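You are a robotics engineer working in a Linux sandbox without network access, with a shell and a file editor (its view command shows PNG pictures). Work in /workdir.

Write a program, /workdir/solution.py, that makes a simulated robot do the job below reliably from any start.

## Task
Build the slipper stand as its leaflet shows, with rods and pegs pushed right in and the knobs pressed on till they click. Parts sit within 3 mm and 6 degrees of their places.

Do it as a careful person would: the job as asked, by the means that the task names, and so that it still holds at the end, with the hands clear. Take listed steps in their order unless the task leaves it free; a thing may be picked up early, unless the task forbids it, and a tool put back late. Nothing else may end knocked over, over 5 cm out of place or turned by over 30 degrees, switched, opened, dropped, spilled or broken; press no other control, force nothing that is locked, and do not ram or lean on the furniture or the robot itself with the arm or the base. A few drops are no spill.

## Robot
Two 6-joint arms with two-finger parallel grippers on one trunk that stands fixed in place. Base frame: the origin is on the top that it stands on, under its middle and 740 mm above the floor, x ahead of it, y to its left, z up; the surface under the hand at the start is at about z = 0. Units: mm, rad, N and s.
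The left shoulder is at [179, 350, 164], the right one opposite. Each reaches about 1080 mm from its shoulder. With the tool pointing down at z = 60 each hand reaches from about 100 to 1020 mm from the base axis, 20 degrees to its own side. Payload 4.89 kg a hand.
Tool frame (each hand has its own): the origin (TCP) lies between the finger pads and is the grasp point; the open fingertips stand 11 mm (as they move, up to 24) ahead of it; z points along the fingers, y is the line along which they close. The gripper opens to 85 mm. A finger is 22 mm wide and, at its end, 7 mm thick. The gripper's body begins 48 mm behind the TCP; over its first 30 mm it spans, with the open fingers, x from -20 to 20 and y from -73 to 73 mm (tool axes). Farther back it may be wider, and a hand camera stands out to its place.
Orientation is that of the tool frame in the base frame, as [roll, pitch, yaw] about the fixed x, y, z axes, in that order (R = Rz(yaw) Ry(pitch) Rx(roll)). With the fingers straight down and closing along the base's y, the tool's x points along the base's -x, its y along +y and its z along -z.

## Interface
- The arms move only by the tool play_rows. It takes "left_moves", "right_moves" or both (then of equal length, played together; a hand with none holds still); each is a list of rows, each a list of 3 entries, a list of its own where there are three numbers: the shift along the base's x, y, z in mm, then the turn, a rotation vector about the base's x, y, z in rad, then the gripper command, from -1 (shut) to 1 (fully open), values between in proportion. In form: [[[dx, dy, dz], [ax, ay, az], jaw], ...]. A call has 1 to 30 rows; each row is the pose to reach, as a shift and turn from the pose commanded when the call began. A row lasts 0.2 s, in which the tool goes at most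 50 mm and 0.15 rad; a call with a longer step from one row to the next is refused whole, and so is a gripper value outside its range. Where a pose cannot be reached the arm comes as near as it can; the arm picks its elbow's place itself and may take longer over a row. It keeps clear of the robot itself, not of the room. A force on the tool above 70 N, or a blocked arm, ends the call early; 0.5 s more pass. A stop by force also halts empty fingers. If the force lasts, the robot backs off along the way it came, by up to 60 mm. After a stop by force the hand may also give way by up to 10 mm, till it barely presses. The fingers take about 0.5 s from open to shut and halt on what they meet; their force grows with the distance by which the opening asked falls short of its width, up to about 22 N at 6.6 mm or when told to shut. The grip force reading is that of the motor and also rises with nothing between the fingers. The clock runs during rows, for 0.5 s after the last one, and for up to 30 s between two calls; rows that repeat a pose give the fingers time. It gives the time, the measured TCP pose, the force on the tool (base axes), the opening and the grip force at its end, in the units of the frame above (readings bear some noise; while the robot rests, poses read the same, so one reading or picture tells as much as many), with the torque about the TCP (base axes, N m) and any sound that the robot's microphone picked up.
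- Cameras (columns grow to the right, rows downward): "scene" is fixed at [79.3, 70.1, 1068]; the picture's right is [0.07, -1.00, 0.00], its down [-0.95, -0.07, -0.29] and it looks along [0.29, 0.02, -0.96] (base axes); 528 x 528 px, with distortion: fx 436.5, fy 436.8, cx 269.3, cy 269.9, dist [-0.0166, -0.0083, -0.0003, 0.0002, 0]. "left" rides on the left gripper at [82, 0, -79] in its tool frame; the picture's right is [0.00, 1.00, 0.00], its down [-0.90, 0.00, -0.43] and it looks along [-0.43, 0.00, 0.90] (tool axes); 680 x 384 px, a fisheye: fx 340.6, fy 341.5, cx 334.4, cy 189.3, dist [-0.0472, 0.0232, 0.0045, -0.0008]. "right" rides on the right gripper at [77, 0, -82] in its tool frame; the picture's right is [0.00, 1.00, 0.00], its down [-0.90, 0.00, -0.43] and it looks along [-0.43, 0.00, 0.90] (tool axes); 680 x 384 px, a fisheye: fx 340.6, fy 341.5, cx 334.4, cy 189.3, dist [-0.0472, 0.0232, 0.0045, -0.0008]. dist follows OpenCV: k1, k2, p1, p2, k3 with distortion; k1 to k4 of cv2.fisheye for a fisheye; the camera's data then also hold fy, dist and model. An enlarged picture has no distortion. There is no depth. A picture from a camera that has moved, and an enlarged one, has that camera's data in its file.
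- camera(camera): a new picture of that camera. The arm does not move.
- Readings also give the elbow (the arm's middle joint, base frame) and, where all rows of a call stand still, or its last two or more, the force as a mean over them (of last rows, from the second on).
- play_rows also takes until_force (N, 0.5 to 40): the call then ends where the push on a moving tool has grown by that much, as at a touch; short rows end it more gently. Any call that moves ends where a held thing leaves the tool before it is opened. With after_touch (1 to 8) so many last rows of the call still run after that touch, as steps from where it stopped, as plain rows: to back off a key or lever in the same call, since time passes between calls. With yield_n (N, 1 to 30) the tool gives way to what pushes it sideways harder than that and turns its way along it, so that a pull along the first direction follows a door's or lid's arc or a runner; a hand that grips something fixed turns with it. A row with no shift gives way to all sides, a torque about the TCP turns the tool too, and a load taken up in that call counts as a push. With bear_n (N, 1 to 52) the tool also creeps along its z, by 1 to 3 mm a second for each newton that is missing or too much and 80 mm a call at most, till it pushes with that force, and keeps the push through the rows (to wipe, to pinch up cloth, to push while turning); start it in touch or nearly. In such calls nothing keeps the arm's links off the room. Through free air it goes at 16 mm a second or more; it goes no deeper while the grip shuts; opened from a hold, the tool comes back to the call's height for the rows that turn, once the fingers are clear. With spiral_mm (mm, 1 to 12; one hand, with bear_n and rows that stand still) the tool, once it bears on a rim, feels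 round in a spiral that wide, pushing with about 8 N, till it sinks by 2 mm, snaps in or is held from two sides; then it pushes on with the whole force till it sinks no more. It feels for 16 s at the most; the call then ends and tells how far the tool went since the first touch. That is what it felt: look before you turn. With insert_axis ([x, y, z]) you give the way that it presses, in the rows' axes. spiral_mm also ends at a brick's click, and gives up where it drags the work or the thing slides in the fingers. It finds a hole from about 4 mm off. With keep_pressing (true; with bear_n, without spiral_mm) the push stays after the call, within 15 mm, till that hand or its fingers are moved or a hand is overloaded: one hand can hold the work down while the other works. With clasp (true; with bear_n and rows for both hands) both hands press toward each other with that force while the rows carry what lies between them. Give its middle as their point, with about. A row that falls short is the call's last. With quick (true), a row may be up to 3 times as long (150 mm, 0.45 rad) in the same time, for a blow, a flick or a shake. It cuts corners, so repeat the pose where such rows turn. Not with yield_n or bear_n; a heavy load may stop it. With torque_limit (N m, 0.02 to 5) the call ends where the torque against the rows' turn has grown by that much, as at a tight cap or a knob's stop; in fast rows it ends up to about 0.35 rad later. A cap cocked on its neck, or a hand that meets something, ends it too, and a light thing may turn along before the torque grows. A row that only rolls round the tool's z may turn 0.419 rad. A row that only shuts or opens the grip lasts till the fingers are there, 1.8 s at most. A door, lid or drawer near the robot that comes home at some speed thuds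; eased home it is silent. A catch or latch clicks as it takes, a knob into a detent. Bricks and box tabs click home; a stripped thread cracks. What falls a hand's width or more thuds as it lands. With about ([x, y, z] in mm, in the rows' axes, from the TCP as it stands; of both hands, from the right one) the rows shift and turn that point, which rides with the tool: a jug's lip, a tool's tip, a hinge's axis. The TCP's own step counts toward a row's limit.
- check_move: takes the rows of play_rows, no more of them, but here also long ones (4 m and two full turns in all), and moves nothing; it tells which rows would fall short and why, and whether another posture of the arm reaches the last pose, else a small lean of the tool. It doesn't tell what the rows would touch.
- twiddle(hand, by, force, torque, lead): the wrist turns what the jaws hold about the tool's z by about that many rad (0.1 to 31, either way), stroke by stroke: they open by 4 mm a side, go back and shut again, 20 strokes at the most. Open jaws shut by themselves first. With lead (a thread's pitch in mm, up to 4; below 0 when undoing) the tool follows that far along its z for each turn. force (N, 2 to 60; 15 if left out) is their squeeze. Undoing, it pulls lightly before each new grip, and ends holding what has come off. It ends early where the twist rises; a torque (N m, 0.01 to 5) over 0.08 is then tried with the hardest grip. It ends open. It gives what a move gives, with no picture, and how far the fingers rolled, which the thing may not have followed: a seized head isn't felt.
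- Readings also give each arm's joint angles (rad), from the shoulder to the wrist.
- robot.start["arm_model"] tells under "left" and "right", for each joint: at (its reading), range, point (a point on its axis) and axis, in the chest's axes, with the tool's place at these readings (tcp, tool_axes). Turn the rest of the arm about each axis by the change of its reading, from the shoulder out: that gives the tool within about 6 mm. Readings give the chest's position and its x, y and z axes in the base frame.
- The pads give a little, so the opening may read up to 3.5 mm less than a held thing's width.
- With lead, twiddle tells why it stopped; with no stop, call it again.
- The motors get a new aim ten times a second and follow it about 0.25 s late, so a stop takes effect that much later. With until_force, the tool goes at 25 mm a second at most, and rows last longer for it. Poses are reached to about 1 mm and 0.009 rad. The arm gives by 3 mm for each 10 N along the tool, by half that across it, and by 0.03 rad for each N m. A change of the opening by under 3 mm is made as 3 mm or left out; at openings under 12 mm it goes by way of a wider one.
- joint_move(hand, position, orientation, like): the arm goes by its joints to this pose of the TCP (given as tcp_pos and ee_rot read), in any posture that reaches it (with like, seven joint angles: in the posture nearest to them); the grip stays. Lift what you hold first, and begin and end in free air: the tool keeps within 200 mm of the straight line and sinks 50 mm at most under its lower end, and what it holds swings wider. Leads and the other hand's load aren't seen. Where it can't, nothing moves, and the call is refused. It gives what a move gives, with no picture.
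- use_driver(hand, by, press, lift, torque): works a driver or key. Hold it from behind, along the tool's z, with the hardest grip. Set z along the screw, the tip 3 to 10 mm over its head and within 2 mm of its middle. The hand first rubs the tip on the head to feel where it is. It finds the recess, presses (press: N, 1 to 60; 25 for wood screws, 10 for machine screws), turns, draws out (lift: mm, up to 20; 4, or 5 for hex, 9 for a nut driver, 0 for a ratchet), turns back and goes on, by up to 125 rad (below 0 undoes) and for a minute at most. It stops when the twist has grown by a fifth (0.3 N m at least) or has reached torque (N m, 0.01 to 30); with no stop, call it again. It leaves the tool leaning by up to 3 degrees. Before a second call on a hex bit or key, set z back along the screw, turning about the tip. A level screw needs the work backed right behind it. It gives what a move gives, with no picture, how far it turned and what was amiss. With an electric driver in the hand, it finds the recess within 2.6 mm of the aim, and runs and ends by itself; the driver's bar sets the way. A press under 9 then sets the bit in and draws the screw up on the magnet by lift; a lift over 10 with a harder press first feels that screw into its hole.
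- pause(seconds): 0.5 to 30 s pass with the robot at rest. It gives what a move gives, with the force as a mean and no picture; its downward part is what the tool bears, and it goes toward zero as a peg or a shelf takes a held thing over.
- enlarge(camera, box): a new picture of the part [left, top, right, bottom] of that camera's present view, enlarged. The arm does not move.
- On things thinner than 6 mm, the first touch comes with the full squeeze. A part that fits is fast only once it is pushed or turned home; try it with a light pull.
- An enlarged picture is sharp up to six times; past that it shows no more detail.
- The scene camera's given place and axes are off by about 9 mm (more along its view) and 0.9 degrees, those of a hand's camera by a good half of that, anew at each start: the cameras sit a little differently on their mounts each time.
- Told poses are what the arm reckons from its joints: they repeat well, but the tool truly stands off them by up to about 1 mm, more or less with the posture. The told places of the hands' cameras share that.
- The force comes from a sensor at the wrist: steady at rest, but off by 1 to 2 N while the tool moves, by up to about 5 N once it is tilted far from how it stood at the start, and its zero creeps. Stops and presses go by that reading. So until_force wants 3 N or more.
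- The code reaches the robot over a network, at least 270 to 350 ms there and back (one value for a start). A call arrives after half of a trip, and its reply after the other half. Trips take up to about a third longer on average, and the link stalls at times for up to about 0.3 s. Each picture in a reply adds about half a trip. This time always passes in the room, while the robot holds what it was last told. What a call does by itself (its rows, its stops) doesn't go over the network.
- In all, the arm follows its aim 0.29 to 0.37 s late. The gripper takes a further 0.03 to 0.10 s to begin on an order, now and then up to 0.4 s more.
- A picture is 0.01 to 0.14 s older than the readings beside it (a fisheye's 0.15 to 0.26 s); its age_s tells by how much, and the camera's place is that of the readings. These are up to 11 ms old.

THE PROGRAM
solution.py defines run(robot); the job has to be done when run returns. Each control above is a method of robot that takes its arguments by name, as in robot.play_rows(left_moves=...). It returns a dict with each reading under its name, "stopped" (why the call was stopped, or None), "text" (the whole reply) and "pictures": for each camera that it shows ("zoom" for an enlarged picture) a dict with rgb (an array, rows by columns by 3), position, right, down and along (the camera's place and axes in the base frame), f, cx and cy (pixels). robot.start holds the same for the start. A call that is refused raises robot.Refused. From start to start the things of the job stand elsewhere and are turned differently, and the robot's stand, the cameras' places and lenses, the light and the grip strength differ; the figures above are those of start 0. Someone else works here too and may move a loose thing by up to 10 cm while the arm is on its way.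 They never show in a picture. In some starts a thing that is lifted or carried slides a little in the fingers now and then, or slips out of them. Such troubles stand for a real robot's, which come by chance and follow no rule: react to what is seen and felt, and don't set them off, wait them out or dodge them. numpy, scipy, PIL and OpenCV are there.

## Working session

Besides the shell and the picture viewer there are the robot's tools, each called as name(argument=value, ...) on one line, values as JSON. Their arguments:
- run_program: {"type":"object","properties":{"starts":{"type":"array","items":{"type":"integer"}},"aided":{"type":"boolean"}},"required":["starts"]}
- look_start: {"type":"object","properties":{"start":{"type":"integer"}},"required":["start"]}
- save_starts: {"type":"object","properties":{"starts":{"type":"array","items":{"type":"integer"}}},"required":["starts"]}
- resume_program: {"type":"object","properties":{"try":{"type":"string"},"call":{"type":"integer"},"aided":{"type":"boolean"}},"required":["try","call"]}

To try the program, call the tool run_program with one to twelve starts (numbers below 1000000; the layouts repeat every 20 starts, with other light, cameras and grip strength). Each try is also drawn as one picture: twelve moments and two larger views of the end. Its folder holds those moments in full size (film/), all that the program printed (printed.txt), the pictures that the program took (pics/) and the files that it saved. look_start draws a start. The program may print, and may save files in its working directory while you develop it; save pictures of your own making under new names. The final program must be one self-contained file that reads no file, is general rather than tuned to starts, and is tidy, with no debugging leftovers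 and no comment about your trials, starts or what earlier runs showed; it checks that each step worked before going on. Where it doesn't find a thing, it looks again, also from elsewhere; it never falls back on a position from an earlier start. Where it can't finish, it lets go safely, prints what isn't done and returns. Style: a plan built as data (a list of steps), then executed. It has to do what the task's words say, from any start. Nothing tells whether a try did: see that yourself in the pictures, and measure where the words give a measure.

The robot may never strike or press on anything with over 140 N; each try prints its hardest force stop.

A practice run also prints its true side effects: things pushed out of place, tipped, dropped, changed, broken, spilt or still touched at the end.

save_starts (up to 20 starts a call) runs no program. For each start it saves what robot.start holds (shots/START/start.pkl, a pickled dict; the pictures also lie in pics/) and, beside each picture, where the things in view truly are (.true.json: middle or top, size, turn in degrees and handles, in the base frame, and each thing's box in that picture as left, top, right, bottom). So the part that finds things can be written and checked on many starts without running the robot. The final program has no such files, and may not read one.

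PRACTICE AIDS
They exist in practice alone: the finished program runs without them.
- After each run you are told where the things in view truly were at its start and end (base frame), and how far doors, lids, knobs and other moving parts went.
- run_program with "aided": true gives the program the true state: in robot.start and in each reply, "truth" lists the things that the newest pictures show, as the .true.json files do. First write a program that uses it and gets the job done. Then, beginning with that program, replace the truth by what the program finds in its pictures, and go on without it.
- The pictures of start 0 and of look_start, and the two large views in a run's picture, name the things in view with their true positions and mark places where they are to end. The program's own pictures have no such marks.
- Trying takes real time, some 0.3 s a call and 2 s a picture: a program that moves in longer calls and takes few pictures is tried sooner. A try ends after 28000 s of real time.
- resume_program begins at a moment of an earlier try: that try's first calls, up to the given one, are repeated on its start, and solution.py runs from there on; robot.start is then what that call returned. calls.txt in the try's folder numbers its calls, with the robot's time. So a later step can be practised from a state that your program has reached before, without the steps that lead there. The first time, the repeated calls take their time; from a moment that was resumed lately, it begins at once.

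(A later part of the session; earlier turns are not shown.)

```bash
cd /workdir; for d in runs/086*; do echo == $d; grep -E "RES|TROUBLE|^\[|^draw|Trace|limit|until_force': 25|^cal right" $d/printed.txt | sed -n '/RES put/,/^cal right/p' | cut -c1-170; tail -n 2 $d/printed.txt | grep RES; done
```

```text
== runs/086_start16
RES put at (159.1 156.9 0.0|y-96.2 p0.0 r0.0) for (155, 160)
draw (228.7 149.5 44.3|y83.8 p0.0 r180.0) [173.92 -34.86   0.  ] 4 (19.3 -0.2 -4.0|y0.5 p0.1 r0.1)
   #44 l n15 {'until_force': 25} [397.7, 96.9, 43.6] F [-8.7, 1.1, 1.2] M [0.02, 0.24, 0.1] w 21.2 
cal right [-2.73  1.76 -8.22] [ 0.07 -0.62 -0.45 -0.12  0.  ] [327.26 118.78 -95.24] 0.13170086359296285
RES ['(159.1 156.9 0.0|y-96.2 p0.0 r0.0)']
== runs/086_start19
RES put at (194.0 170.8 0.0|y-29.8 p0.0 r0.0) for (190, 175)
draw (160.2 111.8 44.3|y150.2 p0.0 r180.0) [100.   -50.39   0.  ] 2 (10.3 -3.0 5.2|y-0.3 p0.2 r-0.1)
   #41 l n10 {'until_force': 25} [217.5, 79.6, 45.2] F [0.7, -0.8, -0.2] M [0.11, 0.1, 0.0] w 18.9 stopped in row 7 (left hand): TOUCH
   #43 l n5 {'until_force': 25} [232.3, 72.1, 44.5] F [0.2, 0.1, -0.2] M [-0.03, 0.02, 0.0] w 18.9 stopped in row 3 (left hand): TOUCH
   #45 l n4 {'until_force': 25} [245.6, 65.9, 44.9] F [0.5, -0.2, -0.5] M [0.04, 0.07, 0.0] w 18.9 stopped in row 3 (left hand): TOUCH
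   #47 l n3 {'until_force': 25} [251.3, 63.2, 45.6] F [0.9, 0.0, 2.6] M [0.05, -0.08, 0.0] w 19.2 stopped in row 3 (left hand): TOUCH
TROUBLE the base does not slide
draw (201.5 80.6 44.3|y160.6 p0.0 r180.0) [ 70.   -24.39   0.  ] 3 (8.5 -2.5 5.1|y-0.7 p0.2 r-0.1)
   #68 l n7 {'until_force': 25} [275.2, 52.8, 44.0] F [-9.2, 5.6, 3.8] M [0.17, 0.07, 0.18] w 19.2 
cal right [ 0.44 -4.61  4.07] [-0.72 -0.2   0.01 -0.1  -0.12] [240.95 133.31 -15.  ] 0.1262023963571393
RES ['(194.0 170.8 0.0|y-29.8 p0.0 r0.0)', '0:base does not slide']
== runs/086_start5
RES put at (145.1 114.9 0.0|y-73.5 p0.0 r0.0) for (140, 120)
draw (210.3 134.3 44.3|y106.5 p0.0 r180.0) [169.89 -43.27   0.  ] 3 (4.0 10.2 -7.5|y0.9 p-0.2 r0.3)
   #42 l n15 {'until_force': 25} [388.7, 91.9, 44.1] F [-8.8, 2.4, 2.4] M [0.11, 0.17, -0.02] w 20.4 
cal right [-0.4   3.58  5.23] [-0.34  0.58 -0.23 -0.01  0.17] [300.76 109.29 -61.37] 0.1336388232784923
RES ['(145.1 114.9 0.0|y-73.5 p0.0 r0.0)']
== runs/086_start6
RES put at (170.1 155.1 0.0|y-169.5 p0.0 r0.0) for (165, 160)
draw (182.4 88.3 44.3|y-169.5 p0.0 r-180.0) [151.96 -69.57   0.  ] 2 (4.1 -12.9 -1.6|y1.4 p-0.0 r0.2)
   #44 l n14 {'until_force': 25} [327.2, 31.9, 43.9] F [-5.8, 2.3, -1.2] M [-0.01, 0.03, 0.12] w 19.6 
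cal right [ 2.78 -1.29 -9.57] [-0.08  1.1  -0.02 -0.01 -0.07] [ 258.6    87.41 -166.2 ] 0.14746917776768192
RES ['(170.1 155.1 0.0|y-169.5 p0.0 r0.0)']
== runs/086_start8
RES put at (190.3 151.5 0.0|y-160.8 p0.0 r0.0) for (185, 150)
draw (212.6 85.3 44.3|y-160.8 p0.0 r-180.0) [165.87 -40.75   0.  ] 4 (1.2 0.5 0.5|y0.5 p0.3 r-0.3)
   #44 l n15 {'until_force': 25} [307.1, 61.9, 43.5] F [-0.6, 0.2, -0.1] M [-0.06, -0.11, -0.01] w 18.9 stopped in row 10 (left hand): TOUCH
   #46 l n7 {'until_force': 25} [375.6, 44.9, 43.9] F [-9.3, 1.9, 1.6] M [-0.13, 0.08, 0.17] w 19.6 
cal right [ -0.35  12.3  -11.28] [ 0.19  0.01 -0.5   0.06  0.07] [ 297.6    89.07 -157.36] 0.1379538233354978
RES ['(190.3 151.5 0.0|y-160.8 p0.0 r0.0)']
== runs/086_start9
RES put at (153.0 157.8 0.0|y-40.3 p0.0 r0.0) for (155, 160)
draw (197.0 209.6 44.3|y139.7 p0.0 r180.0) [116.   -50.39   0.  ] 3 (-2.4 -1.2 5.3|y-1.4 p-0.3 r0.1)
   #41 l n11 {'until_force': 25} [274.6, 174.1, 43.5] F [0.3, -0.1, -0.4] M [0.02, 0.04, 0.0] w 18.9 stopped in row 9 (left hand): TOUCH
   #43 l n4 {'until_force': 25} [299.9, 163.8, 43.1] F [0.6, -0.3, 0.1] M [0.04, 0.08, -0.01] w 18.9 stopped in row 4 (left hand): TOUCH
   #45 l n2 {'until_force': 25} [309.2, 159.6, 44.4] F [-9.1, 4.0, 2.9] M [-0.03, 0.23, -0.19] w 19.1 
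TROUBLE the base lies too near the robot
draw (266.1 194.9 44.3|y136.2 p0.0 r180.0) [ 49.87 -48.39   0.  ] 3 (-2.6 -1.0 5.1|y-1.9 p-0.2 r-0.0)
   #67 l n6 {'until_force': 25} [313.4, 147.2, 44.2] F [-7.0, 6.4, 3.5] M [0.06, 0.12, -0.16] w 18.9 
cal right [-0.24 -0.99  5.45] [-0.07  0.28  0.32 -0.01 -0.1 ] [226.37 140.6  -47.58] 0.12175348887923743
RES ['(153.0 157.8 0.0|y-40.3 p0.0 r0.0)', '0:base lies too near robot']
```

```bash
cd /workdir && cp -r src src_v12 && ./final.sh && awk 'length>120' solution.py; wc -l solution.py; python -m pyflakes solution.py; cat final.sh; ls
```

```text
1768 solution.py
1768 solution.py
#!/bin/bash
cd /workdir; cat src/[a-z]_*.py | grep -vE '^\s*log\(' > solution.py; python -m py_compile solution.py; python -m pyflakes solution.py 2>/dev/null; grep -nE '\blog\(|pp\(' solution.py | grep -v 'np\.log'; wc -l solution.py
__pycache__
build.sh
cal0.pkl
chk.py
dbg.py
dev.py
ed.py
ends.py
final.sh
final_042.py
final_v10.py
g.sh
lib0.py
mk.sh
mont.py
pics
refit.py
runs
s.sh
shots
solution.py
src
src_v1
src_v10
src_v11
src_v12
src_v2
src_v3
src_v4
src_v5
src_v6
src_v7
src_v8
src_v9
start0
t1.py
t10.py
t11.py
t12.py
t13.py
t14.py
t15.py
t16.py
t17.py
t2.py
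t3.py
t4.py
t5.py
t6.py
t7.py
t8.py
t9.py
v.py
x1.py
x10.py
x11.py
x12.py
x13.py
x14.py
x15.py
x16.py
x17.py
x18.py
x2.py
x3.py
x4.py
x5.py
x6.py
x7.py
x8.py
x9.py
x_survey.py
python3.13: No module named pyflakes
```

```bash
cd /workdir && sed -n 1,620p solution.py
```

```text
"""Builds the slipper stand as its leaflet shows.

The hands' cameras find each part by its colour and outline and measure its pose by fitting its edges.
PLAN, at the end, lists the steps. Each one fetches a part, lines it up by sight, puts it in by feel and
checks it; a step that fails is begun again from what the cameras then show.
"""
import itertools
from copy import copy
from dataclasses import dataclass
from typing import Callable

import cv2
import numpy as np
from scipy.optimize import least_squares
from scipy.spatial.transform import Rotation

# ---------------------------------------------------------------- frames (mm, 4x4 matrices)


def frame(x=0.0, y=0.0, z=0.0, yaw=0.0, pitch=0.0, roll=0.0):
    """A frame from its origin and its turns about z, y and x in degrees."""
    T = np.eye(4)
    T[:3, :3] = Rotation.from_euler("ZYX", [yaw, pitch, roll], degrees=True).as_matrix()
    T[:3, 3] = x, y, z
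    return T


def twist(d):
    """A frame from a shift and a rotation vector."""
    T = np.eye(4)
    T[:3, :3] = Rotation.from_rotvec(d[3:6]).as_matrix()
    T[:3, 3] = d[:3]
    return T


def untwist(T):
    return np.r_[T[:3, 3], Rotation.from_matrix(T[:3, :3]).as_rotvec()]


def shifted(T, d):
    T = T.copy()
    T[:3, 3] += d
    return T


def apply(T, points):
    return np.asarray(points, float) @ T[:3, :3].T + T[:3, 3]


def heading(T):
    return np.degrees(np.arctan2(T[1, 0], T[0, 0]))


def wrap(angle, period=360.0):
    return (angle + period / 2) % period - period / 2


def unit(v):
    return v / (np.linalg.norm(v, axis=-1, keepdims=True) + 1e-12)


inv = np.linalg.inv
norm = np.linalg.norm
UP = np.array([0.0, 0.0, 1.0])

# ---------------------------------------------------------------- shapes


class Shape:
    """The edges by which a thing is recognised, and convex solids that hide what lies behind."""

    def __init__(self, step=8.0):
        self.step = step
        self.points, self.tangents = np.zeros((0, 3)), np.zeros((0, 3))
        self.tubes, self.solids, self.corners = [], [], np.zeros((0, 3))

    def _add(self, points, tangents):
        self.points = np.vstack([self.points, points])
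        self.tangents = np.vstack([self.tangents, np.broadcast_to(tangents, points.shape)])

    def line(self, a, b):
        a, b = np.array(a, float), np.array(b, float)
        n = max(2, round(norm(b - a) / self.step))
        self._add(a + np.outer((np.arange(n) + 1) / (n + 1), b - a), unit(b - a))
        return self

    def loop(self, corners):
        for a, b in zip(corners, corners[1:] + corners[:1]):
            self.line(a, b)
        return self

    def rim(self, x, half_x, half_y, z):
        """A level rectangle."""
        return self.loop([(x + i * half_x, j * half_y, z) for i, j in ((-1, -1), (1, -1), (1, 1), (-1, 1))])

    def ring(self, x, y, z, radius):
        """A circle about an axis along x."""
        a = np.linspace(0, 2 * np.pi, max(12, round(2.5 * np.pi * radius / self.step)), endpoint=False)
        self._add(np.c_[0 * a + x, y + radius * np.cos(a), z + radius * np.sin(a)],
                  np.c_[0 * a, -np.sin(a), np.cos(a)])
        return self

    def solid(self, low, high):
        self.solids.append((np.vstack([np.eye(3), -np.eye(3)]), np.r_[high, np.negative(low)] - 0.25))
        self.corners = np.vstack([self.corners, list(itertools.product(*zip(low, high)))])
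        return self

    def block(self, half_x, half_y, z0, z1, top=True, foot=True):
        for z in [z1] * top + [z0] * foot:
            self.rim(0, half_x, half_y, z)
        for i, j in itertools.product((-1, 1), repeat=2):
            self.line((i * half_x, j * half_y, z0), (i * half_x, j * half_y, z1))
        return self.solid((-half_x, -half_y, z0), (half_x, half_y, z1))

    def tube(self, x0, x1, radius, outlined=True):
        """A cylinder on the x axis."""
        self.tubes += [(x0, x1, radius)] * outlined
        a = np.arange(12) * np.pi / 6
        normals = np.vstack([np.c_[0 * a, np.cos(a), np.sin(a)], [1, 0, 0], [-1, 0, 0]])
        self.solids.append((normals, np.r_[0 * a + 0.93 * radius, x1 - 0.2, -x0 - 0.2]))
        self.corners = np.vstack([self.corners, list(itertools.product((x0, x1), *[(-radius, radius)] * 2))])
        return self

    def moved(self, T):
        """A copy, without tubes, that is moved by T."""
        other, turn = Shape(self.step), T[:3, :3].T
        other.points, other.corners = apply(T, self.points), apply(T, self.corners)
        other.tangents = self.tangents @ turn
        other.solids = [(normals @ turn, offsets + normals @ turn @ T[:3, 3]) for normals, offsets in self.solids]
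        return other

    def outline(self, eye):
        """Points on the edges and their directions, for an eye given in the thing's frame."""
        points, tangents = [self.points], [self.tangents]
        for x0, x1, radius in self.tubes:
            n = max(4, round((x1 - x0) / self.step))
            x = x0 + (x1 - x0) * (np.arange(n) + 0.5) / n
            aside = np.arccos(min(1.0, radius / norm(eye[1:])))
            for a in np.arctan2(eye[2], eye[1]) + np.array([-aside, aside]):
                points.append(np.c_[x, 0 * x + radius * np.cos(a), 0 * x + radius * np.sin(a)])
                tangents.append(np.tile([1.0, 0, 0], (n, 1)))
        return np.vstack(points), np.vstack(tangents)

    def hides(self, pose, points, eye):
        """Which of the points the thing at this pose hides from the eye."""
        local = inv(pose)
        start, end = apply(local, points), apply(local, eye)
        hidden = np.zeros(len(points), bool)
        for normals, offsets in self.solids:
            rate = (end - start) @ normals.T + 1e-9
            t = (offsets - start @ normals.T) / rate
            hidden |= np.where(rate < 0, t, 0).max(1).clip(0) < np.where(rate > 0, t, 1).min(1).clip(None, 1)
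        return hidden


# ---------------------------------------------------------------- pictures and pose fitting


class View:
    """A picture with its camera's frame, and the things that stand in the way."""

    def __init__(self, picture):
        self.rgb = picture["rgb"]
        self.pose = np.eye(4)
        self.pose[:3, :3] = Rotation.from_matrix(
            np.column_stack([picture[k] for k in ("right", "down", "along")])).as_matrix()
        self.pose[:3, 3] = picture["position"]
        self.f = np.array([picture["f"], picture.get("fy", picture["f"])])
        self.centre = np.array([picture["cx"], picture["cy"]])
        self.fisheye = picture["dist"] if picture.get("model") == "fisheye" else None
        self.blockers = []
        self.tones = cv2.GaussianBlur(self.rgb.astype(np.float32), (0, 0), 1.0) + 25

    @property
    def eye(self):
        return self.pose[:3, 3]

    def project(self, points):
        p = apply(inv(self.pose), points)
        if self.fisheye is None:
            return self.centre + self.f * p[..., :2] / p[..., 2:].clip(1e-3)
        angle = np.arctan2(norm(p[..., :2], axis=-1), p[..., 2]).clip(0, 1.4)
        angle = angle * (1 + sum(k * angle ** (2 * i + 2) for i, k in enumerate(self.fisheye)))
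        return self.centre + self.f * unit(p[..., :2]) * angle[..., None]

    def shows(self, points, extra=()):
        uv = self.project(points)
        seen = ((uv > 4) & (uv < np.array(self.rgb.shape[1::-1]) - 5)).all(1)
        for shape, pose in self.blockers + list(extra):
            seen &= ~shape.hides(pose, points, self.eye)
        return seen

    def without(self, shape, pose):
        """This view, with the thing that is about there not counted as being in the way."""
        view = copy(self)
        view.blockers = [(s, T) for s, T in self.blockers if not (s is shape and np.allclose(T, pose, atol=8))]
        return view

    def sample(self, image, uv):
        uv = uv.astype(np.float32)
        return cv2.remap(image, uv[..., 0], uv[..., 1], cv2.INTER_LINEAR, borderMode=cv2.BORDER_REPLICATE)


def size_of(change):
    """The size of a change of colour, with hue counting for more than lightness."""
    grey = change.mean(-1, keepdims=True)
    return np.sqrt(grey[..., 0] ** 2 + 2 * ((change - grey) ** 2).sum(-1))


class Edges:
    """Contrast across a thing's expected edges in one view, and how a change of pose moves them."""
    PITCH = 0.1

    def __init__(self, view, shape, pose, reach):
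        points, tangents = shape.outline(apply(inv(pose), view.eye))
        world, along = apply(pose, points), tangents @ pose[:3, :3].T
        rays = unit(world - view.eye)
        seen = view.shows(world, [(shape, pose)]) & (norm(np.cross(rays, along), axis=1) > 0.25)
        self.points, self.world, along, rays = points[seen], world[seen], along[seen], rays[seen]
        self.across = unit(np.cross(rays, along))
        self.by_pose = self.lever(pose)
        self.offsets = np.arange(-round(reach / self.PITCH), round(reach / self.PITCH) + 1) * self.PITCH
        self.contrast = self.slope = np.zeros((len(self.world), len(self.offsets)))
        if not len(self.world):
            return
        uv = view.project(self.world)
        du, dv = view.project(self.world + self.across) - uv, view.project(self.world + along) - uv
        line = uv[:, None] + self.offsets[:, None] * du[:, None]
        pixel = unit(du)[:, None]
        spans = np.linspace(-0.2, 0.2, 5) * shape.step
        ahead, behind = (sum(view.sample(view.tones, line + s * dv[:, None] + side * pixel) for s in spans)
                         for side in (1, -1))
        self.contrast = size_of(np.log(ahead / behind))
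        self.slope = size_of(ahead - behind)
        self.pixel = 1 / np.median(norm(du, axis=1))

    def lever(self, pose):
        """Movement across each edge per shift and turn in the axes of this frame."""
        normal = self.across @ pose[:3, :3]
        return np.c_[normal, np.cross(apply(inv(pose), self.world), normal)]

    def support(self, blur):
        """Evidence for an edge at each offset, from 0 to 1, spread out by `blur` mm."""
        floor = np.median(self.contrast, axis=1, keepdims=True)
        c = (self.contrast - floor).clip(0)
        size = 2 * round(blur / self.PITCH / 2) + 1
        c = cv2.dilate((c / (c + 0.05)).astype(np.float32), np.ones((1, size), np.uint8))
        return cv2.blur(c, (size, 1))

    def nearest(self, width):
        """Offset and weight of the most likely edge near each expected one."""
        c, slope = self.contrast, self.slope
        peak = np.zeros(c.shape, bool)
        peak[:, 1:-1] = (slope[:, 1:-1] >= slope[:, :-2]) & (slope[:, 1:-1] > slope[:, 2:])
        k = (peak * c * np.exp(-0.5 * (self.offsets / width) ** 2)).argmax(1)
        rows = np.arange(len(c))
        strength = (c[rows, k] * peak[rows, k] - 0.015).clip(0)
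        return self.offsets[k], strength / (strength + 0.03) / (1 + (self.offsets[k] / width * 2) ** 2) ** 2


def search(edges, spread, blur):
    """The change of pose, within about three times the spread, that most edges support."""
    support = np.vstack([e.support(blur) for e in edges])
    lever = np.vstack([e.by_pose for e in edges]) / Edges.PITCH
    rows, middle = np.arange(len(support)), support.shape[1] // 2
    random = np.random.default_rng(0)
    best = np.zeros((1, 6))
    for scale, count in ((1.3, 3000), (0.4, 1500), (0.15, 800), (0.06, 500)):
        tried = np.vstack([best, best[np.arange(count) % len(best)] + random.normal(size=(count, 6)) * spread * scale])
        k = (tried @ lever.T + middle + 0.5).astype(int).clip(0, 2 * middle)
        score = support[rows, k].mean(1) - 0.002 * ((tried / spread) ** 2).sum(1)
        best = tried[np.argsort(-score)[:25]]
    return best[0]


def fit(shape, guess, views, spread, nearby=False):
    """Pose of a thing near a guess, and the share of its visible edges that the worst view shows there.

    The spread is the doubt in the guess: mm along and degrees about the thing's own axes."""
    spread = np.r_[spread[:3], np.radians(spread[3:])]
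    reach = 2.5 * np.sqrt((spread[:3] ** 2).sum() + (norm(shape.corners, axis=1).max() * spread[3:].max()) ** 2)
    pose, share = guess, 0.0
    for stage in range(2 * nearby, 7):
        span = (reach, reach / 3, 1.0)[min(stage, 2)] + 2.0
        edges = [e for e in (Edges(v, shape, pose, span) for v in views) if len(e.world)]
        if sum(len(e.world) for e in edges) < 8:
            return guess, 0.0
        if stage < 2:
            pose = pose @ twist(search(edges, spread / (1, 3)[stage], span / 12))
            continue
        width = max(0.8 if stage < 4 else 0.5, 1.5 * edges[0].pixel)
        matches = [e.nearest(width) for e in edges]
        offset, weight = np.hstack(matches)
        lever = np.vstack([e.by_pose for e in edges])
        prior = (0.4 / spread) ** 2
        pose = pose @ twist(np.linalg.solve(lever.T * weight @ lever + np.diag(prior),
                                            lever.T * weight @ offset - prior * untwist(inv(guess) @ pose)))
        share = min(float(np.mean(w > 0.1)) for _, w in matches)
    return pose, share


def ends_show(shape, pose, view):
    """Whether a thing's edges across its x show too. One that has slid along its x still shows the others."""
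    edges = Edges(view, shape, pose, 3)
    across = edges.by_pose[:, 0] ** 2
    return (edges.nearest(max(0.5, 1.5 * edges.pixel))[1] > 0.1) @ across > 0.3 * across.sum()


def best_fit(shape, guesses, views, spread):
    """As fit, from the best of several guesses."""
    return max((fit(shape, guess, views, spread) for guess in guesses), key=lambda found: found[1])


def follow(shape, pose, views, spread):
    """As fit, for a thing that has most likely stayed where it was."""
    stayed = fit(shape, pose, views, np.minimum(spread, 1.5), nearby=True)
    if stayed[1] > 0.85:
        return stayed
    moved = fit(shape, pose, views, spread)
    return moved if moved[1] > stayed[1] + 0.08 else stayed


# ---------------------------------------------------------------- the kit
# The stand's frame lies under the middle of the base, x to the right and y to the back as seen
# from the label. Rods and pegs point along their -x; a knob's bore opens toward its +x.

BASE_TOP, RECESS_FLOOR, BOARD_X = 24.0, 18.0, 81.0
ROD_Y, ROD_Z, ROD_END, KNOB_Z = 54.0, 116.0, 105.0, 115.4
RAIL_Z, PEG_Z, PEG_END, SIGN_Z = 134.0, 152.8, 120.0, 139.0
TRAY_FLOOR = 5.0

BASE = (Shape(10).block(105, 75, 0, BASE_TOP, foot=False).rim(0, 66, 61, BASE_TOP)
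        .rim(-BOARD_X, 6.55, 40.55, BASE_TOP).rim(BOARD_X, 6.55, 40.55, BASE_TOP))
PLATE = Shape(8).rim(0, 65, 60, 6).solid((-65, -60, 0), (65, 60, 6)).solid((-52, -5, 6), (52, 5, 30))
BOARD = Shape(8).block(6, 70, 0, 110).block(6, 13, 110, 138, False, False).block(6, 40, -16, 0, top=False)
for face in (-6, 6):
    BOARD.ring(face, -ROD_Y, 92, 5.75).ring(face, ROD_Y, 92, 5.75).ring(face, 0, 128.8, 4.75)
FALLEN_BOARD = BOARD.moved(frame(-61, pitch=90))    # flat, its tenon toward +x
ROD = Shape(6).tube(-99.5, 85, 5).tube(85, 101.5, 9.5).ring(85, 0, 0, 9.5).ring(-103, 0, 0, 2.5).ring(103, 0, 0, 8)
PEG = Shape(4).tube(-27, 10, 4).tube(10, 28.5, 7.5).ring(10, 0, 0, 7.5).ring(-30, 0, 0, 2).ring(30, 0, 0, 6)
KNOB = (Shape(3).tube(-9.5, 12.5, 11).tube(-12.5, -9.5, 8.6, outlined=False)
        .ring(12.5, 0, 0, 11).ring(-9.5, 0, 0, 11).ring(-12.5, 0, 0, 8))
ROD_STUB = Shape(1).tube(-97.5, -91, 5)
RAIL = (Shape(7).block(100, 22, 0, 14, foot=False).rim(0, 45.8, 2.6, 14)
        .rim(-BOARD_X, 6.6, 13.6, 14).rim(BOARD_X, 6.6, 13.6, 14))
SIGN = Shape(5).block(45, 2, 0, 32)
SIGN_IN_TRAY = [(x, 88, 38) for x in range(-105, -14, 10)]    # its top edge, as it stands in the right tray's holder


def ramp(x, zero, one):
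    return ((x - zero) / (one - zero)).clip(0, 1)


def tint(rgb, cast=(0.0, 0.0)):
    """Red over green and green over blue as logarithms, less the camera's cast, and lightness."""
    c = np.log(np.asarray(rgb, np.float32) + 8)
    return c[..., 0] - c[..., 1] - cast[0], c[..., 1] - c[..., 2] - cast[1], c.mean(-1)


def red(a, b, light):
    return ramp(a - b, 0.0, 0.12) * ramp(a, 0.1, 0.2)


def bright_red(a, b, light):
    return ramp(a - b, 0.25, 0.55)


def brass(a, b, light):
    return ramp(b, 0.55, 0.8) * ramp(b - a, 0.25, 0.45)


def wood(a, b, light):
    return ramp(a, 0.04, 0.12) * ramp(b - a, 0.02, 0.12) * ramp(b, 0.9, 0.7)


def green(a, b, light):
    return ramp(a, -0.02, -0.08)


def black(a, b, light):
    return ramp(a, -0.08, -0.03) * ramp(np.maximum(a, b), 0.3, 0.2) * ramp(light, 0.1, -0.15)


def white(a, b, light):
    return ramp(a, -0.08, -0.03) * ramp(np.maximum(a, b), 0.36, 0.26) * ramp(light, -0.1, 0.25)


@dataclass(frozen=True)
class Kind:
    """A kind of thing as it lies ready."""
    name: str
    shape: Shape
    colour: Callable
    rest: float             # height of its frame
    level: float            # height at which its outline is seen from above
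    outline: tuple          # rectangles (x from, x to, half width) that it fills
    holes: tuple = ()       # rectangles within them
    period: float = 180.0   # turn after which it looks the same
    round: bool = False
    lying: float = None     # height of its frame over a flat top on which it has come to lie


KINDS = {k.name: k for k in (
    Kind("tray", Shape(), green, 0, 12, ((-146, 146, 123.5),)),
    Kind("base", BASE, red, 0, 24, ((-105, 105, 75),), ((-66, 66, 61), (-87.5, -74.5, 40.5), (74.5, 87.5, 40.5))),
    Kind("heel plate", PLATE, black, 5, 11, ((-65, 65, 60),), lying=0),
    Kind("side board", BOARD, wood, 22, 132, ((-6, 6, 70),)),
    Kind("fallen board", FALLEN_BOARD, wood, 17, 23, ((-77, -61, 40), (49, 77, 13), (-61, 49, 70)),
         period=360, lying=6),
    Kind("rod", ROD, brass, 22.3, 22.3, ((-103, 85, 5), (85, 103, 9.5)), period=360, round=True, lying=7.4),
    Kind("knob", KNOB, black, 22.3, 22.3, ((-12.5, 12.5, 11),), round=True, lying=11),
    Kind("cross rail", RAIL, red, 13, 26, ((-100, 100, 22),), ((-87.5, -74.5, 13.6), (74.5, 87.5, 13.6)), lying=0),
    Kind("peg", PEG, bright_red, 22.3, 22.3, ((-30, 10, 4), (10, 30, 7.5)), period=360, round=True, lying=7),
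    Kind("sign", SIGN, white, 6, 38, ((-45, 45, 2),)))}


def spot(kind, view, centre, radius, cast):
    """Where things of this kind lie within `radius` of a point: (score, pose), the best first."""
    size = max(max(abs(v) for v in r) for r in kind.outline)
    scale = 2.0 if size > 80 and not kind.round else 1.5
    n = int((radius + 1.3 * size) / scale)
    x, y = np.meshgrid(*[np.arange(-n, n + 1) * scale] * 2)
    ground = np.dstack([x + centre[0], y + centre[1], 0 * x + kind.level])
    uv = view.project(ground)
    blur = 0.4 * norm(uv[n, n + 1] - uv[n, n]) + 0.3
    rgb = view.sample(cv2.GaussianBlur(view.rgb.astype(np.float32), (0, 0), blur), uv)
    inside = ((uv > 0) & (uv < np.array(view.rgb.shape[1::-1]) - 1)).all(2)
    a, b, light = tint(rgb, cast)
    colour = kind.colour(a, b, light - np.median(tint(view.rgb[::8, ::8])[2])) * inside
    layers = np.dstack([light, 1.5 * a, 1.5 * b, colour]).astype(np.float32)
    best, best_yaw = np.zeros(x.shape, np.float32), np.zeros(x.shape)

    def mean_over(image, x0, x1, y0, y1):
        """At each pixel, the mean over a rectangle that lies so from it."""
        box = cv2.blur(image, (max(1, round((x1 - x0) / scale)), max(1, round((y1 - y0) / scale))))
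        return np.roll(box, (-round((y0 + y1) / 2 / scale), -round((x0 + x1) / 2 / scale)), (0, 1))

    for yaw in np.arange(0, kind.period, np.clip(np.degrees(1.6 * scale / size), 1.5, 8)):
        turn = cv2.getRotationMatrix2D((n, n), yaw, 1.0)
        turned = cv2.warpAffine(layers, turn, x.shape)
        dx, dy = (norm(cv2.Sobel(turned[..., :3], -1, *d, scale=0.25), axis=2) for d in ((1, 0), (0, 1)))
        across_x, across_y = ((p - q).clip(0) for p, q in ((dx, dy), (dy, dx)))
        across_x = cv2.dilate(across_x / (across_x + 0.06), np.ones((1, 3), np.uint8))
        across_y = cv2.dilate(across_y / (across_y + 0.06), np.ones((3, 1), np.uint8))
        sides = []
        for x0, x1, half in kind.outline + kind.holes:
            sides += [((x1 - x0) ** 0.5, mean_over(across_y, x0, x1, s, s)) for s in (-half, half)]
            sides += [((2 * half) ** 0.5, mean_over(across_x, s, s, -half, half)) for s in (x0, x1)]
        edges = sum(w * m for w, m in sides) / sum(w for w, _ in sides)
        colour = np.ascontiguousarray(turned[..., 3])
        filled = sum(mean_over(colour, x0, x1, -half, half) for x0, x1, half in kind.outline) / len(kind.outline)
        if kind.colour is not wood:
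            x0, x1, half = kind.outline[0][0] - 8, kind.outline[-1][1] + 8, kind.outline[-1][2] + 8
            filled *= 1 - 0.8 * (sum(mean_over(colour, x0, x1, s, s) for s in (-half, half))
                                 + sum(mean_over(colour, s, s, -half, half) for s in (x0, x1))) / 4
        score = cv2.warpAffine(edges * np.sqrt(filled.clip(0)), turn, x.shape, flags=cv2.WARP_INVERSE_MAP)
        best_yaw[score > best] = yaw
        best = np.maximum(best, score)
    best[np.hypot(x, y) > radius] = 0
    found = []
    for _ in range(4):
        i = np.unravel_index(best.argmax(), best.shape)
        found.append((float(best[i]), frame(*ground[i][:2], kind.rest, best_yaw[i])))
        local = apply(inv(found[-1][1]), ground)
        for x0, x1, half in kind.outline:
            best[(abs(local[..., 0] - (x0 + x1) / 2) < max(x1 - x0, 35)) & (abs(local[..., 1]) < half + 20)] = 0
    return found


def coloured(kind, view, pose, cast):
    """Whether a thing at this pose shows its own colour, as far as it is in view."""
    x0, x1, half = kind.outline[-1]
    points = apply(pose, [(x, y, kind.level - kind.rest)
                          for x in np.linspace(x0, x1, 11)[2:-2] for y in (-half / 2, 0, half / 2)])
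    points = points[view.shows(points)]
    if not len(points):
        return False
    a, b, light = tint(view.sample(view.rgb, view.project(points[None])), cast)
    return kind.colour(a, b, light - np.median(tint(view.rgb[::8, ::8])[2])).mean() > 0.2


def recess_shows(view, seat, cast):
    """Whether the base's red shows at a corner of the heel plate's seat."""
    for x, y in itertools.product((-59, 59), (-54, 54)):
        points = apply(seat, list(itertools.product((x - 1, x, x + 1), (y - 1, y, y + 1), (6,))))
        if view.shows(points).all() and red(*tint(view.sample(view.rgb, view.project(points[None])), cast)).min() > 0.5:
            return True
    return False


def edge_on(view, pose):
    """The pose of a sign that is seen edge on, from the three corners at which its white falls off."""
    x, y = np.meshgrid(np.arange(-60, 66, 0.1), (-0.7, 0, 0.7))
    blue = view.sample(view.tones, view.project(apply(pose, np.dstack([x, y, 0 * x + 32]))))[..., 2].mean(0)
    x, eye = x[0], apply(inv(pose), view.eye)

    def end(tone, low, high):
        return x[(np.convolve(tone, np.repeat([-1, 1], 4), "same") * np.sign(x) * (x > low) * (x < high)).argmax()]

    far, top = end(blue ** 2, -58, -28), end(blue, 40, 50)
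    seen = np.array([(far, 0, 32), (top, 0, 32), (end(np.log(blue), top + 5, top + 12), 0, 32)])
    corners, across = np.array([(-45, 0, 32), (45, 0, 32), (45, 0, 0)]), unit(np.cross(seen - eye, (0, 1, 0)))
    lever = np.c_[across[:, [0, 2]], np.cross(corners, across)[:, 1]]
    dx, dz, pitch = np.linalg.solve(lever, ((seen - corners) * across).sum(1))
    return pose @ twist(np.array([dx, 0, dz, 0, pitch, 0]))


def colour_cast(view):
    """How far this camera's colours are off, judged by the table's wood."""
    a, b, _ = tint(view.rgb[::4, ::4])
    table = (a > 0.1) & (b > a) & (b < 0.65)
    return (np.median(a[table]) - 0.25, np.median(b[table]) - 0.36) if table.any() else (0.0, 0.0)


# ---------------------------------------------------------------- the hands

FINGERS_DOWN = np.diag([-1.0, 1.0, -1.0, 1.0])
CAMERA_AT = np.array([77.0, 0.0, -81.0])
CAMERA_PITCH = 25.5
FULL_OPEN = 85.0
WRIST_RANGE = 175.0


class Trouble(Exception):
    """Something did not go as planned."""


class Moved(Trouble):
    """The stand is no longer where it was."""


def tool(x=0.0, y=0.0, z=0.0, yaw=0.0, tilt=0.0, roll=0.0):
    """A tool frame with the fingers down and the camera looking toward `yaw`."""
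    return frame(x, y, z, yaw, tilt, roll) @ FINGERS_DOWN


def tool_yaw(T):
    return heading(frame(yaw=-90) @ T[:, [1, 0, 2, 3]])


def fingertip(width):
    """How far the fingertips stand ahead of the TCP at this opening."""
    return 57.15 * np.sqrt(1 - (width / 114.3 - 0.087) ** 2) - 33.3


def gripper_shape(width):
    shape, tip = Shape().solid((-40, -75, -200), (22, 75, -46)), fingertip(width)
    for side in (-1, 1):
        inner, outer = sorted([side * (width / 2 - 0.5), side * (width / 2 + 15)])
        shape.solid((-12, inner, -48), (12, outer, tip + 1.5))
        inner, outer = sorted([side * max(width / 2 - 8, 4), side * 75])
        shape.solid((-20, inner, -48), (20, outer, tip - 36))
    return shape


HULL = np.array([point for x, y, z in (((-20, 20), (-73, -25, 25, 73), (-48, -78)),
                                       ((-40, 40), (-45, 0, 45), (-90, -150)),
                                       ((60, 100), (-25, 25), (-55, -100))) for point in itertools.product(x, y, z)])


class Hand:
    """One arm. Its frames are in the world: what the arm tells, with its calibrated errors removed."""

    def __init__(self, robot, side):
        self.robot, self.side = robot, side
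        self.sign = 1 if side == "left" else -1
        self.axis = np.array(robot.start["arm_model"][side]["point"][0][:2])
        self.mount_error, self.shift_error, self.lean_error = np.eye(4), np.zeros(3), np.zeros(3)
        self.snapped = False
        self.read(robot.start)
        self.aim, self.aim_known, self.opening = self.told, True, FULL_OPEN
        self.lens = View(robot.start["pictures"][side])
        self.mount = inv(self.told) @ self.lens.pose
        self.load = self.hold = self.taken_at = None
        self.idle = self.force

    def read(self, reply):
        def own(name):
            return np.array(reply[f"{self.side}_{name}"], float)
        self.told = frame(*own("tcp_pos"), *np.degrees(own("ee_rot")[::-1]))
        self.force, self.torque = own("contact_force"), own("ft_torque")
        self.width, self.joints = float(own("gripper_width")), own("joint angles")
        self.snapped |= any("snap" in line for line in reply.get("text", "").splitlines() if "heard" in line)

    def to_world(self, told):
        T = shifted(told, self.shift_error)
        T[:3, :3] = Rotation.from_rotvec(self.lean_error).as_matrix() @ T[:3, :3]
        return T

    def to_told(self, world):
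        T = shifted(world, -self.shift_error)
        T[:3, :3] = Rotation.from_rotvec(-self.lean_error).as_matrix() @ T[:3, :3]
        return T

    @property
    def pose(self):
        return self.to_world(self.told)

    @property
    def goal(self):
        return self.to_world(self.aim)

    @property
    def holds(self):
        """Whether the fingers are as far apart as the part that they took is wide."""
        return abs(self.width - self.hold.width) < 3

    def wrist_turn(self, pose):
        """Where the last joint stands at this pose, in degrees, counted the way that yaw is."""
        x, y = pose[:2, 3] - 142 * pose[:2, 2] - self.axis
        pan = np.arctan2(y, x) + self.sign * np.arcsin(min(1.0, 133 / np.hypot(x, y)))
        return wrap(tool_yaw(pose) - np.degrees(pan))

    def turns_through(self, poses, margin):
        """Whether the wrist follows these frames, one after the other, by small turns and well within its range."""
        turns = np.array([self.wrist_turn(T) for T in poses])
        return abs(np.diff(turns)).max() < 90 and abs(turns).max() < WRIST_RANGE - margin

    def line(self, start, end, step=45.0):
        """Frames along a straight move that turns the way in which the wrist has room."""
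```

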